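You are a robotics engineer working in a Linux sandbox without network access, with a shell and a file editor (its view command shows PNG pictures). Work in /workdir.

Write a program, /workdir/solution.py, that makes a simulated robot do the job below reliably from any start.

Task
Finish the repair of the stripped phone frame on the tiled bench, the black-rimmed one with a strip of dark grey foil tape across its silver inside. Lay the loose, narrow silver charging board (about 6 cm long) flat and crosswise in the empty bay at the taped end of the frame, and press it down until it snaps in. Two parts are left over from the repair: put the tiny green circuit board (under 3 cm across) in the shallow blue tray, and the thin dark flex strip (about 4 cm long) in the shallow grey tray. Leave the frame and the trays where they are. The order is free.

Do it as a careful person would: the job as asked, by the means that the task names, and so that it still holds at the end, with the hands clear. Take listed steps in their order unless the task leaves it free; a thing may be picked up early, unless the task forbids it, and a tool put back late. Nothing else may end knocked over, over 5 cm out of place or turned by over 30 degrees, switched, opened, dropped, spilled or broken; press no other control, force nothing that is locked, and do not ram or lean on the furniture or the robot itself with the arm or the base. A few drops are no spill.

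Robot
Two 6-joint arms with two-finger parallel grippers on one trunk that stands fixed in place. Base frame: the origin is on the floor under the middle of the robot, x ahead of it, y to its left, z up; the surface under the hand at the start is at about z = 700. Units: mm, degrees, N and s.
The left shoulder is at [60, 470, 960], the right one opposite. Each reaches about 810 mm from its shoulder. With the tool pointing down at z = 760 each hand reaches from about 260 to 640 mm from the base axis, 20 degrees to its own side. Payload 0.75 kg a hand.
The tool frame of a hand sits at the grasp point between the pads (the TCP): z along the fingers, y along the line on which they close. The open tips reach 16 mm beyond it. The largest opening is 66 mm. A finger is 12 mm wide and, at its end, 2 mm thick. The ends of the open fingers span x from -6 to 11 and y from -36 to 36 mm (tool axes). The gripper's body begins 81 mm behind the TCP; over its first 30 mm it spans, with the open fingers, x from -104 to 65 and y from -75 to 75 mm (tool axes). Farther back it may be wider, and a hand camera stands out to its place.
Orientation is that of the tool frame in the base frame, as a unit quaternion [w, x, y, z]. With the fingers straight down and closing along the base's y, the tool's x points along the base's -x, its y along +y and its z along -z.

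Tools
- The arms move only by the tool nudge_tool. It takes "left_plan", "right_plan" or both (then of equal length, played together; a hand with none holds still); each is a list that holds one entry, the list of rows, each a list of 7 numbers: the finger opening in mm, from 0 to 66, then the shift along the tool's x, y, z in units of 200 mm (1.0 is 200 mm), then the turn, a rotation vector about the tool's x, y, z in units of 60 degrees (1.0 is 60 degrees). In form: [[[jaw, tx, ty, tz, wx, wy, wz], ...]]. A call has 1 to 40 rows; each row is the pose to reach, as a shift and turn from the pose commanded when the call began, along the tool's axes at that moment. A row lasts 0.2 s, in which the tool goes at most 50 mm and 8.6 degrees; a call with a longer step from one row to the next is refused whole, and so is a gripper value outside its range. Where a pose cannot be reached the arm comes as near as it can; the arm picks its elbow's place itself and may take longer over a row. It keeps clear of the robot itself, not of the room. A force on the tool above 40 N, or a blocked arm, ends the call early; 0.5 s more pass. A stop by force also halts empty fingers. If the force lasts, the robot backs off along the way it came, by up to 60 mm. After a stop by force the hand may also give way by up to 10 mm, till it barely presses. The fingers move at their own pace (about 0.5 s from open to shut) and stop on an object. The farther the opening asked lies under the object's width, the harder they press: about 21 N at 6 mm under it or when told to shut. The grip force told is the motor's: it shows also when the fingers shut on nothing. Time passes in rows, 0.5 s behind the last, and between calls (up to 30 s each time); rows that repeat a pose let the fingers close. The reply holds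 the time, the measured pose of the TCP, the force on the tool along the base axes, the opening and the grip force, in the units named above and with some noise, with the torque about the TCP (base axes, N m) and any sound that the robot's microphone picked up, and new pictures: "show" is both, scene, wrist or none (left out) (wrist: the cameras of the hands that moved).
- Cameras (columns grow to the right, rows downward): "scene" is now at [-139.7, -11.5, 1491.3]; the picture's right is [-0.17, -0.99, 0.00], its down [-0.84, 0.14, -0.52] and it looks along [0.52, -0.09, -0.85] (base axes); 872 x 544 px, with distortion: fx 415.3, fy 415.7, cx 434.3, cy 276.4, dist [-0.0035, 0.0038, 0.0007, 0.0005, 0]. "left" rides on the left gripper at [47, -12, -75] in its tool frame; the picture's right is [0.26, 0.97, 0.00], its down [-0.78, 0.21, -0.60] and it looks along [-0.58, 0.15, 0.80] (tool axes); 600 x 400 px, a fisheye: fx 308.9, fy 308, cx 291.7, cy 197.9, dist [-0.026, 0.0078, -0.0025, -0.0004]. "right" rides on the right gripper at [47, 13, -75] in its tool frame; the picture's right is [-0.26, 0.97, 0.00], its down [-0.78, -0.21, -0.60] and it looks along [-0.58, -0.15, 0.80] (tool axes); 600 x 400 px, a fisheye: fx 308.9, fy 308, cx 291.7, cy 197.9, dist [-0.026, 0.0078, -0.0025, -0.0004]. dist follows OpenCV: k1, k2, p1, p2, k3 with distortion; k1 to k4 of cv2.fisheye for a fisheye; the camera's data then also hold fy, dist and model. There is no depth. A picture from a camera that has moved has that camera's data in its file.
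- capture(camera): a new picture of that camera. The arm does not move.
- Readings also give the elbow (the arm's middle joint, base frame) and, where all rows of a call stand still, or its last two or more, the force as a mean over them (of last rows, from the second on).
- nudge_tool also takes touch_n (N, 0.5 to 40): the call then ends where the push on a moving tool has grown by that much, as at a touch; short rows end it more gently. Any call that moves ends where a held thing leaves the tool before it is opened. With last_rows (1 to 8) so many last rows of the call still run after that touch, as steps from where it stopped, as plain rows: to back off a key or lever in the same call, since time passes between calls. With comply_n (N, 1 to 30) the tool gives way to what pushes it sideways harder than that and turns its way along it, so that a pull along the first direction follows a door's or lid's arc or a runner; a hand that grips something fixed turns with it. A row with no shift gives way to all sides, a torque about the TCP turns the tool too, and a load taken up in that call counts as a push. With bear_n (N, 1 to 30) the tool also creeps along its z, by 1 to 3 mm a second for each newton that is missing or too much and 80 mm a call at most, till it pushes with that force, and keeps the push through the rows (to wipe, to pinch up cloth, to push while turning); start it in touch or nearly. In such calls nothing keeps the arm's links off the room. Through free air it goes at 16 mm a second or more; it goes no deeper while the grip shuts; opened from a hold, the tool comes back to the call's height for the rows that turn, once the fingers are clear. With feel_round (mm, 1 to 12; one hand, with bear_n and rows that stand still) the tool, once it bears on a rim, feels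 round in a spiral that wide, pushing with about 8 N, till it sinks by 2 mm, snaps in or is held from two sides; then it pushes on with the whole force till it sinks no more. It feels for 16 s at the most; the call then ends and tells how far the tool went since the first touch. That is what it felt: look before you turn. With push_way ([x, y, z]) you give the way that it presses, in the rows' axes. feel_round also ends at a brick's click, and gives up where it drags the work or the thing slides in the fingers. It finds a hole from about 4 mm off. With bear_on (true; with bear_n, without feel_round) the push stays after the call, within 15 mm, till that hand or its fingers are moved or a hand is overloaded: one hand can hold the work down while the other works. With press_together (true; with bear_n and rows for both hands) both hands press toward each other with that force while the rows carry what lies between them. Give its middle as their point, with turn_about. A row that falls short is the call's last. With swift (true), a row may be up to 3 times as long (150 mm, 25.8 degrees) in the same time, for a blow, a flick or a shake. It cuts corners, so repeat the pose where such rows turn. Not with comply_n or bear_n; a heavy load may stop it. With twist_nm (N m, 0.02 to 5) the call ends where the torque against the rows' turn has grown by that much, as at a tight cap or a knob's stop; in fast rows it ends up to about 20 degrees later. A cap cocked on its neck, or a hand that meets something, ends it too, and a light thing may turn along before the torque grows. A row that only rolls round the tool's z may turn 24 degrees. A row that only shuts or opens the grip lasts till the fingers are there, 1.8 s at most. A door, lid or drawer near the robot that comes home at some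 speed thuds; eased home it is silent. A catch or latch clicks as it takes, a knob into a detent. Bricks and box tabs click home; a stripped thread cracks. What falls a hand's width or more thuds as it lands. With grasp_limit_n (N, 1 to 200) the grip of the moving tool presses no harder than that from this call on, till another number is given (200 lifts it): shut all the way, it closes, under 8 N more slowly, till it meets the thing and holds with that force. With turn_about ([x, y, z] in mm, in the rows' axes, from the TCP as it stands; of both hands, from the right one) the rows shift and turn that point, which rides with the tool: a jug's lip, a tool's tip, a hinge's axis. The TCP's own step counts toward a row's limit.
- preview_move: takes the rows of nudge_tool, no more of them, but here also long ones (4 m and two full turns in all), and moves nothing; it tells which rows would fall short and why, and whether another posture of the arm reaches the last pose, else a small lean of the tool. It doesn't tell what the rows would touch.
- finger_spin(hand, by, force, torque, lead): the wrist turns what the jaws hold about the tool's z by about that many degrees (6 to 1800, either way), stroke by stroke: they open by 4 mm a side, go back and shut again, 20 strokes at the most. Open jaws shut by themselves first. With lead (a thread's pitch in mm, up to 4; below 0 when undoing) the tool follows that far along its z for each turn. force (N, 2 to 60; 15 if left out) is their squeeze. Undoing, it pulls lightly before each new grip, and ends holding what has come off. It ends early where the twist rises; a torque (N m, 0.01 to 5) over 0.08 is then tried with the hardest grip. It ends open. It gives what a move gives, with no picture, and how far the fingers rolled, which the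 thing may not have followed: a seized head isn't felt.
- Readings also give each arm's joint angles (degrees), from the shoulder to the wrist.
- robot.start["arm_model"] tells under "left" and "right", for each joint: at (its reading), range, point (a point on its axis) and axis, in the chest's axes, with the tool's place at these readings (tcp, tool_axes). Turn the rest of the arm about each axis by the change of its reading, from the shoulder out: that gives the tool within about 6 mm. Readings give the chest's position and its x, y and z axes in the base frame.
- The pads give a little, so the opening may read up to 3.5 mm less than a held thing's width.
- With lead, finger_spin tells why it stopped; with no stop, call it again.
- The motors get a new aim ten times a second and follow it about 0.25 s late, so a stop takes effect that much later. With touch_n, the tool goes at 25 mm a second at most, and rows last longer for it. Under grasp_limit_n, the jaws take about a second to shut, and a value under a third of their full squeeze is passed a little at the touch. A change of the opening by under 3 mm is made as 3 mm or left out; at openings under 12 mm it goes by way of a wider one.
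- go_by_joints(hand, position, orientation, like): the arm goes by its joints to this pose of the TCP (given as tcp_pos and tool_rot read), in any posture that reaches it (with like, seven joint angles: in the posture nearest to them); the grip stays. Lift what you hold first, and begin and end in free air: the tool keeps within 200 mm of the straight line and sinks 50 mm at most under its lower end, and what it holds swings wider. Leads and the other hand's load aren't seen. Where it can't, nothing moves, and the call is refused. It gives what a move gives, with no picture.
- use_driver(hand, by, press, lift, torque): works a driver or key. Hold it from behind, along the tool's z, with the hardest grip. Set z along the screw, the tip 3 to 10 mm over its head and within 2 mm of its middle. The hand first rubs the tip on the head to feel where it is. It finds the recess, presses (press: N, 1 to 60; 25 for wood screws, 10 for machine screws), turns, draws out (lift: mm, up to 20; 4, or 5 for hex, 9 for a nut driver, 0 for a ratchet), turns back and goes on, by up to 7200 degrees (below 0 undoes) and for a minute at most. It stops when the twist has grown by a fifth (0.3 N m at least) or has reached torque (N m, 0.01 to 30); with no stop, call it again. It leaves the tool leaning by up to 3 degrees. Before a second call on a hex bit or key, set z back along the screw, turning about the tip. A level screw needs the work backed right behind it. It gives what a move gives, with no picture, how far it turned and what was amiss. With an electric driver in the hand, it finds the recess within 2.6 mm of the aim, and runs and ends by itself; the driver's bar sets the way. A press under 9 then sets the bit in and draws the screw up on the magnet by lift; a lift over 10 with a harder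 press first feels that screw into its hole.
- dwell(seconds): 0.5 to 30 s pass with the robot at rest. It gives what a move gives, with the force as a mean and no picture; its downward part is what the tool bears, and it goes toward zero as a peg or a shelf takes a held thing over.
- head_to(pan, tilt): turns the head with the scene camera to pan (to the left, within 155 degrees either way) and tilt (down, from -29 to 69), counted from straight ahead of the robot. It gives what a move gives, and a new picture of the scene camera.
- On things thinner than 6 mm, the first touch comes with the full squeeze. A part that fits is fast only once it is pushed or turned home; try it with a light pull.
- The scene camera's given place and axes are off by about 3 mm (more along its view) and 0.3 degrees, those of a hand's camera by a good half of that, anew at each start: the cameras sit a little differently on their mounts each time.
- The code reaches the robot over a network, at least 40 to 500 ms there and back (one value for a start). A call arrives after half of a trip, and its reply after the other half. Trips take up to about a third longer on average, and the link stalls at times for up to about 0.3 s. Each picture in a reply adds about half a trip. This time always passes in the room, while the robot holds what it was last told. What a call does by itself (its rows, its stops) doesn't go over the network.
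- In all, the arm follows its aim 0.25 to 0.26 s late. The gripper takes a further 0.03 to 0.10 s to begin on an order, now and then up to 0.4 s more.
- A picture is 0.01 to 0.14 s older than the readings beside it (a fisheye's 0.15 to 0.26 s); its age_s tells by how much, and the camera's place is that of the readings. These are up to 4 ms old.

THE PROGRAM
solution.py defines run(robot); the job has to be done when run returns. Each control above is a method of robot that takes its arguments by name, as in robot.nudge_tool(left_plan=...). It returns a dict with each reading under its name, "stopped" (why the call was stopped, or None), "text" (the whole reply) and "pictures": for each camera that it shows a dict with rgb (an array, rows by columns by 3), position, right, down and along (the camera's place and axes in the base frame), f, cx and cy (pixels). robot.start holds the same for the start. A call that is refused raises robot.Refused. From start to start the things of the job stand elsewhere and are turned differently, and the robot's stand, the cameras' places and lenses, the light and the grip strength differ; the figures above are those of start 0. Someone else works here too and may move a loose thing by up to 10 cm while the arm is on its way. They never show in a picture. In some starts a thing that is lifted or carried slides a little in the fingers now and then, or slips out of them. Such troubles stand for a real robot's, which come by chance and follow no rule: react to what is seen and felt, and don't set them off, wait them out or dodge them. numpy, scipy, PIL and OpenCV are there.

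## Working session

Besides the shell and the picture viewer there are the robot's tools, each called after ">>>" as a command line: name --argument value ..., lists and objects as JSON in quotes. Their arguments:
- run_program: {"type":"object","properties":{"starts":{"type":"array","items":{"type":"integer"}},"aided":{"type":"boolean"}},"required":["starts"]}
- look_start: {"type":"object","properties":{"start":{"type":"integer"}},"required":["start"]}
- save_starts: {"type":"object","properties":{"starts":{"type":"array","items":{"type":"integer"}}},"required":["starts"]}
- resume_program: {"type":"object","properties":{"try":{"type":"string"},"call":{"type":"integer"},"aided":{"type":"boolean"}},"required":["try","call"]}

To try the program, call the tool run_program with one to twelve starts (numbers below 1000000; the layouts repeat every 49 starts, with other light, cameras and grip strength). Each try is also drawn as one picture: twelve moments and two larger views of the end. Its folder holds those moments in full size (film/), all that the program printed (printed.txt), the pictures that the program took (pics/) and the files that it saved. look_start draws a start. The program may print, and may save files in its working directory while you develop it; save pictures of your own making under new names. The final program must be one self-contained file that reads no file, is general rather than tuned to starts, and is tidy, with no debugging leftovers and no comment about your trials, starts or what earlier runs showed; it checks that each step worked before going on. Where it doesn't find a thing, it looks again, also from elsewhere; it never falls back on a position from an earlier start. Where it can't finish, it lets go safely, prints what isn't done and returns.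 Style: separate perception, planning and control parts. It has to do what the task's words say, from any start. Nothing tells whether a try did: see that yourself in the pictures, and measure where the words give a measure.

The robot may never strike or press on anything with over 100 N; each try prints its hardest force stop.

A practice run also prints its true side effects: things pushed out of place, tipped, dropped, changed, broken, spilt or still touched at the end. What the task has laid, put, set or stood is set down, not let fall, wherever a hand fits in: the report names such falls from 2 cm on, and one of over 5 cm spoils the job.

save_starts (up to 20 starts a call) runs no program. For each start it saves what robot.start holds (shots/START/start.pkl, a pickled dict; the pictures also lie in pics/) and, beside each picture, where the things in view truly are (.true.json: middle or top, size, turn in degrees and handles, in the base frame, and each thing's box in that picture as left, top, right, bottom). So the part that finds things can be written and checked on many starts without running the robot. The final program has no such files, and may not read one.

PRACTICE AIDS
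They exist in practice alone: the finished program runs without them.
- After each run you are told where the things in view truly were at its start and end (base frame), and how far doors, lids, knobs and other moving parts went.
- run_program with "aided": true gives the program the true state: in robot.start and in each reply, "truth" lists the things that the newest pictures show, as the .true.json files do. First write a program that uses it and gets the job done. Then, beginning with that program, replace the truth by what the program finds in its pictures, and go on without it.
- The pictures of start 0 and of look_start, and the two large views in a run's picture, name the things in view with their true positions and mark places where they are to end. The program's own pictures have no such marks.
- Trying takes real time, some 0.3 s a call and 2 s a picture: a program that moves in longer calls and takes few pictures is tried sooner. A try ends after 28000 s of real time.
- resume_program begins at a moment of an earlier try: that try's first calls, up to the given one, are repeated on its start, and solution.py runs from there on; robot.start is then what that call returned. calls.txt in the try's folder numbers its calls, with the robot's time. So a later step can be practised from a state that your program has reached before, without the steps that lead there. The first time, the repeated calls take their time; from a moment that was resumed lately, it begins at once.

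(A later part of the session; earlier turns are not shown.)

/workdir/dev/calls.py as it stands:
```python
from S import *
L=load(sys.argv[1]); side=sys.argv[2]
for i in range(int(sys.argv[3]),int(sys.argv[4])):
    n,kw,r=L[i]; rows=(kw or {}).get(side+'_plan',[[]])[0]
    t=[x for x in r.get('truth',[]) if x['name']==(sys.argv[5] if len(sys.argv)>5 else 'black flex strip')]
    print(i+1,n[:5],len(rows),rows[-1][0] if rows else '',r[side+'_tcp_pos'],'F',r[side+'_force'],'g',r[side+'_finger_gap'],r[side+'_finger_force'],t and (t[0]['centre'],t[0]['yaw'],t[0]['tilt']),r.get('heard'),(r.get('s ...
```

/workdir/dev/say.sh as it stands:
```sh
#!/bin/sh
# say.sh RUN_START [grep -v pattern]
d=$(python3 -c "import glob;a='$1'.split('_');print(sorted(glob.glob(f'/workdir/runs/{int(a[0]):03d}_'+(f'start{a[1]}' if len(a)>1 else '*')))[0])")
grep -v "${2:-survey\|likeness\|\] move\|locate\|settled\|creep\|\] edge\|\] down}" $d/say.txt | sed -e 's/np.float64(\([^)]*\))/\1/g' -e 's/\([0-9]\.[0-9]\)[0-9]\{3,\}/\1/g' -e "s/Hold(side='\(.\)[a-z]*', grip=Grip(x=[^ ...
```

```bash
cd /workdir/dev; grep -a "" ../runs/038_start12/say.txt | awk -F'[][]' '$2>=556 && $2<=574' | grep -av "likeness\|locate\|edge " | cut -c1-120; python3 calls.py 38_12 left 556 574 "small circuit board" | cut -c1-75 | awk 'NR<=3||NR>=8&&NR<=12||NR>=17'; ./say.sh 38_12 | sed -n 3,22p | grep -av saw | cut -c1-130; python3 calls.py 38_12 right 29 36 "charging board" | cut -c1-150; python3 calls.py 38_12 right 64 68 "charging board" | cut -c1-150;  python3 calls.py 38_17 right 54 60 "charging board" | cut -c1-150
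```

```text
[556] saw green board(294.0,144.6,182.4) err(-3.0,-8.4,-1)
[556] EDGE 288.15 lean -12.0 inside 5.87 T(297.0,153.0,701.0,y-177,t0)
[557] move left [280.75 145.52 706.02] miss [ 2.25 -1.7   0.06]
[565] settled 7 [-2.43  1.01 -1.02  0.61 -0.37  0.05]
[566] move left [280.75 145.52 698.32] miss [1.89 0.07 3.18]
[574] settled 7 [-1.99  0.   -3.48 -0.03 -0.12 -0.44]
[574] BITE [-1.99  0.   -3.48 -0.03 -0.12 -0.44] [-3.3  7.7  7.6] T(297.0,153.0,701.0,y-177,t0)
[574] TROUBLE Trouble("the fingers do not get down beside the bench's edge")
557 nudge 11 31.6 [289.4, 144.9, 720.3] F [5.4, -5.4, -2.9] g 31.6 0.1 ([29
558 nudge 7 31.6 [288.1, 145.9, 720.5] F [-6.6, 7.8, 0.6] g 31.6 0.1 ([297.
559 nudge 7 31.6 [288.5, 145.5, 720.8] F [-4.6, 5.1, 0.6] g 31.6 0.1 ([297.
564 nudge 7 31.6 [289.5, 145.7, 720.1] F [-3.2, 2.4, 1.0] g 31.6 0.1 ([297.
565 nudge 7 31.6 [289.7, 145.6, 720.2] F [-1.5, 2.1, -0.1] g 31.6 0.0 ([297
566 nudge 11 31.6 [289.1, 146.6, 715.7] F [-2.1, 2.6, 6.5] g 32.1 1.5 ([297
567 nudge 7 31.6 [289.1, 146.4, 715.7] F [-0.6, 3.8, 6.6] g 32.3 1.3 ([297.
568 nudge 7 31.6 [289.1, 146.4, 715.7] F [-4.2, 5.3, 7.3] g 32.3 1.7 ([297.
573 nudge 7 31.6 [289.2, 146.5, 715.7] F [1.3, 0.3, 7.6] g 32.2 1.5 ([297.0
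574 nudge 7 31.6 [289.2, 146.5, 715.7] F [-3.3, 7.7, 7.6] g 32.2 1.5 ([297.
[26] pinch 704.27
[28] pinch 702.76
[30] grip 7.5 22.1 T(419.0,31.0,702.0,y0,t0)
[31] grip 7.5 23.1 T(418.0,31.0,712.0,y0,t1)
[32] track (array([ 0.2 , 0.5 , 0.23, -1.16, -0.55, -0.34]), 0.7, 0.8)
[34] STOPPED stopped in row 7 (right hand): the held thing left the tool; the commanded pose is now the measured one
[35] TROUBLE Trouble('the right arm was stopped: stopped in row 7 (right hand): the held thing left the tool; the commanded pose i
[44] found charging board(424.7,-1.2,18.1) ['err(4.7,-31.2,18)', 'err(-0.3,-0.2,0)']
[44] inspect [44.4 76.47 -1.5 ] -28.37
[44] PLAN 10.74 False r g90.0 w8.2, flip=0.0, lean=20) charging board(449.6,-86.0,406.5)
[60] pinch 702.62
[62] pinch 702.7
30 nudge 2 2.1999999999999993 [421.2, 31.2, 723.2] F [17.5, 17.9, 0.2] g 7.5 22.1 ([419.0, 31.0, 702.0], -90.0, 0) None 
31 nudge 9 2.1999999999999993 [420.5, 30.9, 733.1] F [7.8, 9.1, -4.1] g 7.5 23.1 ([418.0, 31.0, 712.0], -90.0, 1) None 
32 nudge 1 2.1999999999999993 [420.6, 31.0, 733.4] F [-0.9, -0.6, -4.4] g 7.5 22.7 ([419.0, 31.0, 712.0], -90.0, 1) None 
33 nudge 7 2.1999999999999993 [420.0, 30.7, 743.0] F [7.7, 7.5, -2.0] g 7.5 22.1 ([418.0, 31.0, 722.0], -89.0, 3) None 
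34 nudge 18 2.1999999999999993 [432.7, -21.2, 744.9] F [-13.0, -11.6, 1.2] g 2.2 0.1 ([425.0, -1.0, 702.0], -72.0, 0) None stopped in row 7 (right han
35 go_by 0  [431.5, -22.2, 740.8] F [1.2, 1.4, 3.9] g 2.2 0.0 ([425.0, -1.0, 702.0], -72.0, 0) None 
36 nudge 2 2.1999999999999993 [431.3, -22.3, 740.7] F [-0.1, 0.3, -2.4] g 2.2 0.2 ([425.0, -1.0, 702.0], -72.0, 0) None 
65 nudge 9 2.1999999999999993 [428.6, -0.3, 734.5] F [8.1, 7.8, -2.6] g 7.5 23.0 ([427.0, -3.0, 713.0], -71.0, 0) None 
66 nudge 1 2.1999999999999993 [428.5, 0.1, 734.7] F [8.8, 8.6, -2.6] g 7.5 22.8 ([427.0, -2.0, 713.0], -71.0, 0) None 
67 nudge 7 2.1999999999999993 [428.2, -0.0, 742.7] F [4.0, 4.8, -0.9] g 2.0 0.1 ([425.0, -4.0, 702.0], -77.0, 0) None stopped in row 5 (right hand): t
68 go_by 0  [427.2, -1.0, 738.6] F [2.3, 0.8, 3.4] g 2.0 0.0 ([425.0, -4.0, 702.0], -77.0, 0) None 
55 nudge 2 2.1999999999999993 [373.1, 27.2, 721.9] F [0.5, 2.0, -0.8] g 7.5 15.2 ([369.0, 30.0, 702.0], -91.0, 0) None 
56 nudge 9 2.1999999999999993 [373.2, 26.6, 732.7] F [-1.2, -0.8, -3.0] g 7.5 15.2 ([369.0, 29.0, 713.0], -91.0, 0) None 
57 nudge 1 2.1999999999999993 [373.3, 26.5, 732.9] F [-1.1, -2.4, -3.6] g 7.5 15.3 ([369.0, 29.0, 713.0], -91.0, 0) None 
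58 nudge 7 2.1999999999999993 [374.0, 27.1, 742.7] F [8.4, 11.3, -3.1] g 7.5 15.6 ([370.0, 29.0, 722.0], -90.0, 3) None 
59 nudge 33 2.1999999999999993 [358.3, -140.6, 744.5] F [4.2, 3.4, 0.6] g 2.1 0.2 ([352.0, -130.0, 707.0], 116.0, 7) None stopped in row 33 (right han
60 go_by 0  [357.8, -141.3, 742.4] F [0.8, -1.1, 4.5] g 2.1 0.0 ([352.0, -130.0, 707.0], 116.0, 7) None 
```

```bash
cd /workdir/dev; cat jr.py | head -40
```

```text
# replay of aims: per call joint aims (all rows) and resulting joints
from S import *
def replay(run):
    L=load(run); st=L[0][2]; C={s:Chain(s,st) for s in('left','right')}
    def q(s,r):
        tcp,rot=tool_reading(r,s); told=np.array(r[s+'_joint angles'])[Chain.MOVING]
        e=C[s].inverse(tcp+rot@TIP,rot,told); return told if e is None else e
    Q={s:q(s,st) for s in C}; P={}; out=[]
    for i,(n,kw,r) in enumerate(L[1:],1):
        if n=='go_by_joints':
            w,x,y,z=kw['orientation']; P[kw['hand']]=(np.array(kw['position']),Rotation.from_quat([x,y,z,w]).as_matrix())
        if n=='nudge_tool':
            s='left' if 'left_plan' in kw else 'right'; p,R=P[s]; rows=np.array(kw[s+'_plan'][0]); A=[]; seed=Q[s]
            for row in rows:
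                p2,R2=p+R@row[1:4]*200,R@turn(row[4:]*60); a=C[s].inverse(p2+R2@TIP,R2,seed); seed=seed if a is None else a; A.append(seed)
            P[s]=(p2,R2); q1=q(s,r)
            out.append(dict(i=i+1,s=s,A=np.array(A),q0=Q[s],q1=q1,z=r[s+'_tcp_pos'][2],t=r['time'],C=C[s],F=np.array(r[s+'_force']),M=np.array(r[s+'_moment']),stop=r['stopped']))
        for s in C: Q[s]=q(s,r)
    return out
if __name__=='__main__':
    for c in replay(sys.argv[1]):
        if int(sys.argv[2])<=c['i']<=int(sys.argv[3]) and len(c['A'])>1:
            sag,lag=c['C'].softness(c['q1']); lead=c['A'][-2]-c['A'][-1]; tgt=c['A'][-1]+sag
            print(c['i'],len(c['A']),'want',tgt-c['q0'],'got',c['q1']-c['q0'],'held/lag',(c['A'][-2]+sag-c['q1'])/lag)
    print(lag)
```

```bash
cd /workdir; ls; wc -l src/*.py; cat build.sh; cat src/a_*.py src/b_*.py
```

```text
__pycache__
build.sh
dev
pics
runs
shots
solution.py
src
src_v1
src_v2
start0
tab.py
   58 src/a_head.py
  178 src/b_shapes.py
  460 src/c_percept.py
  117 src/d_kin.py
  397 src/e_plan.py
  201 src/f_control.py
  479 src/g_job.py
 1890 total
#!/bin/sh
cd /workdir; cat src/[a-g]_*.py dev/dbg.py $1 > solution.py; python3 -m py_compile solution.py
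"""Finish the phone repair: snap the charging board into the frame and sort the two left-over parts.

Units are mm, degrees and N. Places are in the base frame, with the bench as a level plane.
The file has five parts: geometry, shapes, perception, planning and control; the job comes last.
"""
from contextlib import suppress
from copy import copy
from dataclasses import dataclass, replace
from itertools import product

import cv2
import numpy as np
from scipy.ndimage import correlate1d, map_coordinates
from scipy.spatial.transform import Rotation

BENCH_Z = 700.0
TIP = np.array([3.8, 0.0, 16.0])   # middle between the fingers' ends, in the tool frame
TIP_HALF = 4.9                     # half the length of a finger's end along the tool's x
UP = np.array([0.0, 0.0, 1.0])


# ------------------------------------------------------------------ geometry

def turn(vector):
    """Rotation matrix of a rotation vector in degrees."""
    return cv2.Rodrigues(np.radians(np.asarray(vector, float)))[0]


def turn_vector(rot):
    return Rotation.from_matrix(rot).as_rotvec(degrees=True)


def yawed(angle):
    return turn([0.0, 0.0, angle])


def yaw_of(rot):
    return np.degrees(np.arctan2(rot[1, 0], rot[0, 0]))


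def heading(angle):
    return yawed(angle)[:, 0]


def wrap(angle, period=360.0):
    return (angle + period / 2) % period - period / 2


def hand_rotation(yaw, lean=0.0):
    """Fingers down, closing across the heading yaw; lean tips them forward along that heading."""
    return yawed(yaw) @ turn([0.0, -lean, 0.0]) @ np.diag([-1.0, 1.0, -1.0])


def tip_drop(lean):
    """How far the lowest corner of a leaning finger lies under the middle of its end."""
    return TIP_HALF * abs(np.sin(np.radians(lean)))


# ------------------------------------------------------------------ shapes

class Shape:
    """What a thing looks like from above, in its own frame.

    paint lists polygons with their colours as shares of the bench's colour, the outline first.
    edges lists straight edges as (start, end, foot, top), each with the darker side on its left:
    an upright wall that shows its foot to a camera on its bright side and its top to any other.
    """

    def __init__(self, name, height, paint, edges=(), spacing=1.0, period=360.0, thing=None):
        self.name, self.height, self.paint, self.period = name, height, paint, period
        self.thing = thing or self   # the thing the right way up, if this is another side of it
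        self.outline = np.array(paint[0][0], float)
        self.radius = np.linalg.norm(self.outline, axis=1).max()
        rows = []
        for start, end, foot, top in edges:
            start, end = np.array(start, float), np.array(end, float)
            length = np.linalg.norm(end - start)
            count = max(1, round(length / spacing))
            for part in (np.arange(count) + 0.8) / (count + 0.6):
                rows.append([*(start + part * (end - start)), *((end - start) / length), foot, top])
        rows = np.array(rows).reshape(-1, 6)
        self.spots, self.ways, self.foot, self.top = rows[:, :2], rows[:, 2:4], rows[:, 4], rows[:, 5]

    def corners(self):
        return np.array([(x, y, z) for x, y in self.outline for z in (0.0, self.height)])

    def drawing(self, yaw, step, half, ground):
        """The thing turned by yaw on a plain ground, and the cells that it covers."""
        size = 2 * half + 1
        colours, cover = np.full((4 * size, 4 * size, 3), ground, np.float32), np.zeros((4 * size, 4 * size), np.float32)
        for corners, colour in self.paint:
            cells = 4 * (np.array(corners) @ yawed(yaw)[:2, :2].T / step + half) + 1.5
            cv2.fillPoly(colours, [np.round(16 * cells).astype(np.int32)], colour, shift=4)
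            cv2.fillPoly(cover, [np.round(16 * cells).astype(np.int32)], 1.0, shift=4)
        return [cv2.resize(image, (size, size), interpolation=cv2.INTER_AREA) for image in (colours, cover)]

    def edges(self, eye):
        """Points on the edges as an eye in the thing's frame sees them, and their directions."""
        to_eye = eye[:2] - self.spots
        outside = to_eye[:, 0] * self.ways[:, 1] - to_eye[:, 1] * self.ways[:, 0] > 0
        points = np.column_stack([self.spots, np.where(outside, self.foot, self.top)])
        return points, np.column_stack([self.ways, np.zeros(len(points))])


def ring(corners, foot, top):
    """The edges of a dark polygon whose corners run anticlockwise."""
    return [(a, b, foot, top) for a, b in zip(corners, corners[1:] + corners[:1])]


def box(x0, x1, y0, y1):
    return [(x0, y0), (x1, y0), (x1, y1), (x0, y1)]


def disc(x, y, radius):
    return [(x + radius * np.cos(angle), y + radius * np.sin(angle)) for angle in np.arange(6) * np.pi / 3]


def rounded(half_x, half_y, cut):
    x, y = half_x - cut, half_y - cut
    return [(-x, -half_y), (x, -half_y), (half_x, -y), (half_x, y), (x, half_y), (-x, half_y), (-half_x, y), (-half_x, -y)]


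def mirrored(corners):
    return [(x, -y) for x, y in corners[::-1]]


def notched(inset):
    """The charging board's outline, drawn so far inside its edge."""
    corners = rounded(31.1 - inset, 8.05 - inset, 1.8)
    notch = [(11.5 - inset, inset - 8.05), (11.5 - inset, inset - 2.6), (20 + inset, inset - 2.6), (20 + inset, inset - 8.05)]
    return corners[:1] + notch + corners[1:]


BENCH, DARK = (1.0, 1.0, 1.0), (0.33, 0.34, 0.38)
STRIP_OUTLINE = [(-21.56, -3.16), (18.26, -3.0), (20.15, 2.36), (-17.64, 3.2)]
STRIP_PAD = [(-18.4, -0.1), (-13.7, 1.9), (-12.6, -1.1), (-17.2, -3.0)]
STRIP_EDGES, STRIP_BACK_EDGES = ring(STRIP_OUTLINE, 0.0, 1.3), ring(mirrored(STRIP_OUTLINE), 0.0, 1.3)
GREEN_LABEL = box(-6.6, -3.0, 2.6, 5.5)[::-1]
GREEN_OUTLINE = [(-14.61, 1.89), (-14.42, -4.93), (-8.87, -4.36), (-7.63, -9.61), (1.27, -12.67),
                 (12.34, -12.76), (12.34, 4.94), (8.93, 10.2), (-10.28, 9.47)]
BOARD_HOLES = [disc(-25.0, 3.0, 1.1), disc(24.9, 3.05, 1.1), disc(25.8, -3.4, 1.1)]
BOARD_EDGES = [((-28, -8.1), (11.6, -8.1)), ((11.6, -8.1), (11.6, -2.8)), ((11.6, -2.8), (20.2, -2.8)),
               ((20.2, -2.8), (20.2, -8.1)), ((20.2, -8.1), (28, -8.1)), ((31.05, -5.5), (31.05, 5.5)),
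               ((28, 8.1), (6, 8.1)), ((-6, 8.1), (-28, 8.1)), ((-31.05, 5.5), (-31.05, -5.5))]
PLATE_EDGES = [((10.3, -7.3), (-27, -7.3)), ((10.7, -2.5), (10.7, -6.5)), ((20.2, -2), (11.6, -2)), ((27.5, -7.25), (22, -7.25)),
               ((30, 4.5), (30, -4.5)), ((14, 7.2), (27.5, 7.2)), ((-27, 7.2), (-6, 7.2)), ((-30.2, -4.5), (-30.2, 4.5))]
HOLE_EDGES = [edge for hole in BOARD_HOLES for edge in ring(hole, 2.5, 2.5)]
TAPE = box(-47.0, -29.0, -28.0, 28.0)
RIM_EDGES = [((-68, -36.2), (68, -36.2)), ((75.2, -28), (75.2, 28)), ((68, 36.2), (-52, 36.2)), ((-75.2, -5), (-75.2, -28))]

STRIP = Shape("flex strip", 1.3, [(STRIP_OUTLINE, DARK), (STRIP_PAD, (1.0, 0.85, 0.5))],
              STRIP_EDGES + STRIP_EDGES[1::2] + ring(STRIP_PAD, 1.1, 1.1)[:2])
STRIP_BACK = Shape(STRIP.name, 1.3, [(mirrored(STRIP_OUTLINE), DARK)], STRIP_BACK_EDGES + STRIP_BACK_EDGES[1::2], thing=STRIP)
STRIP_ON_EDGE = Shape(STRIP.name, 5.8, [(box(-20, 20, -1.5, 1.5), DARK)], ring(box(-19.3, 19.3, -0.5, 0.5), 0.0, 5.8),
                      period=180.0, thing=STRIP)
GREEN = Shape("green board", 1.2,
              [(GREEN_OUTLINE, (0.4, 0.55, 0.35)), (box(-6.5, 0, -6.5, -1), DARK), (box(2, 9.5, -10, -2), DARK),
               (GREEN_LABEL, BENCH)], ring(GREEN_OUTLINE, 0.0, 1.2) + ring(GREEN_LABEL, 1.1, 1.1))
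GREEN_BACK = Shape(GREEN.name, 1.2, [(mirrored(GREEN_OUTLINE), (0.4, 0.55, 0.35))], ring(mirrored(GREEN_OUTLINE), 0.0, 1.2), thing=GREEN)
BOARD = Shape("charging board", 4.0,
              [(notched(0), (0.42, 0.45, 0.48)), (notched(0.9), (0.78, 0.83, 0.92)),
               (box(-22.5, -10, -3.7, 6.5), (1.0, 1.05, 1.15)), (box(-4.3, 4, 0.7, 7.7), (1.0, 1.05, 1.15)),
               (box(6, 12.7, 5, 8), DARK)] + [(hole, DARK) for hole in BOARD_HOLES],
              [(a, b, 0.0, 1.25) for a, b in BOARD_EDGES] + HOLE_EDGES, 1.2)
BOARD_FACE = Shape("charging board's face", 4.0, BOARD.paint, [(a, b, 1.1, 1.1) for a, b in PLATE_EDGES] + 2 * HOLE_EDGES, 1.2)
FRAME = Shape("phone frame", 4.6,
              [(rounded(75.2, 36.2, 4), DARK), (rounded(72.5, 33.5, 3), (0.95, 1.05, 1.1)),
               (box(-75.2, -52, -2, 36.2), (1.0, 1.05, 1.1)), (TAPE, DARK), (box(28, 72, -33, 33), (0.7, 0.77, 0.8))],
              ring(TAPE, 1.45, 1.45) * 2 + [(a, b, 0.0, 4.6) for a, b in RIM_EDGES], 4.0)
BLUE_TRAY = Shape("blue tray", 24.0, [(rounded(97, 67, 6), (0.15, 0.35, 0.65)), (rounded(86, 56, 4), (0.3, 0.65, 1.25))],
                  period=180.0)
GREY_TRAY = Shape("grey tray", 24.0, [(rounded(97, 67, 6), (0.5, 0.55, 0.62)), (rounded(86, 56, 4), (0.95, 1.05, 1.3))],
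                  period=180.0)
CAN = Shape("can, with a margin", 144.0, [(rounded(42, 42, 18), (0.8, 0.2, 0.2))])
STAND = Shape("robot's stand, with a margin", 142.0, [(box(-500, 184, -900, 900), DARK)])
LOOKS = {STRIP: (STRIP, STRIP_BACK, STRIP_ON_EDGE), GREEN: (GREEN, GREEN_BACK)}


class Fingers:
    """The outline of both fingertips at one opening, in the tool frame."""

    def __init__(self, gap):
        self.gap = gap

    def edges(self, eye):
        points, ways = [], []
        for side in (1, -1):
            y = self.gap / 2
            lines = [((8.7, y, 16), (-1.1, y, 16)), ((11.7, y + 8.4, 1), (8.7, y + 2.1, 16))]
            if abs(side * y - eye[1]) > 8:
                lines.append(((-1.1, y, 16), (-6.3, y + 1.4, 1)))
            for start, end in np.array(lines) * [1, side, 1]:
                points.append(start + np.linspace(0.12, 0.88, 10)[:, None] * (end - start))
                ways.append(np.tile(side * (end - start) / np.linalg.norm(end - start), (10, 1)))
        return np.vstack(points), np.vstack(ways)

    def solids(self):
        """Corners of convex bodies that cover the fingers."""
        y = self.gap / 2
        blade = [(8.7, y, 16), (-1.1, y, 16), (8.7, y + 2.1, 16), (-1.1, y + 2.1, 16),
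                 (19, y + 23, -34), (19, y + 2, -34), (-18.5, y + 4, -34), (-18.5, y + 23, -34)]
        root = [(x, y + out, z) for x in (-30, 21) for out in (2, 33) for z in (-36, -70)]
        return [np.array(body, float) * [1, side, 1] for body in (blade, root) for side in (1, -1)]


@dataclass
class Place:
    """Where a thing lies: its origin, its heading and the height of its underside."""
    shape: Shape
    x: float
    y: float
    yaw: float
    z: float = BENCH_Z

    @property
    def origin(self):
        return np.array([self.x, self.y, self.z])

    def point(self, x=0.0, y=0.0, z=0.0):
        return self.origin + yawed(self.yaw) @ [x, y, z]

    def local(self, points):
        return (np.asarray(points, float) - self.origin) @ yawed(self.yaw)

    def clearance(self, points):
        """Level distance from points to the thing's bounding box; negative inside it."""
        low, high = self.shape.outline.min(0), self.shape.outline.max(0)
        local = self.local(points)[..., :2]
        over = np.maximum(low - local, local - high)
        return np.linalg.norm(np.maximum(over, 0), axis=-1) + np.minimum(over.max(-1), 0)


def distance(place, other):
    return np.hypot(place.x - other.x, place.y - other.y)
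```

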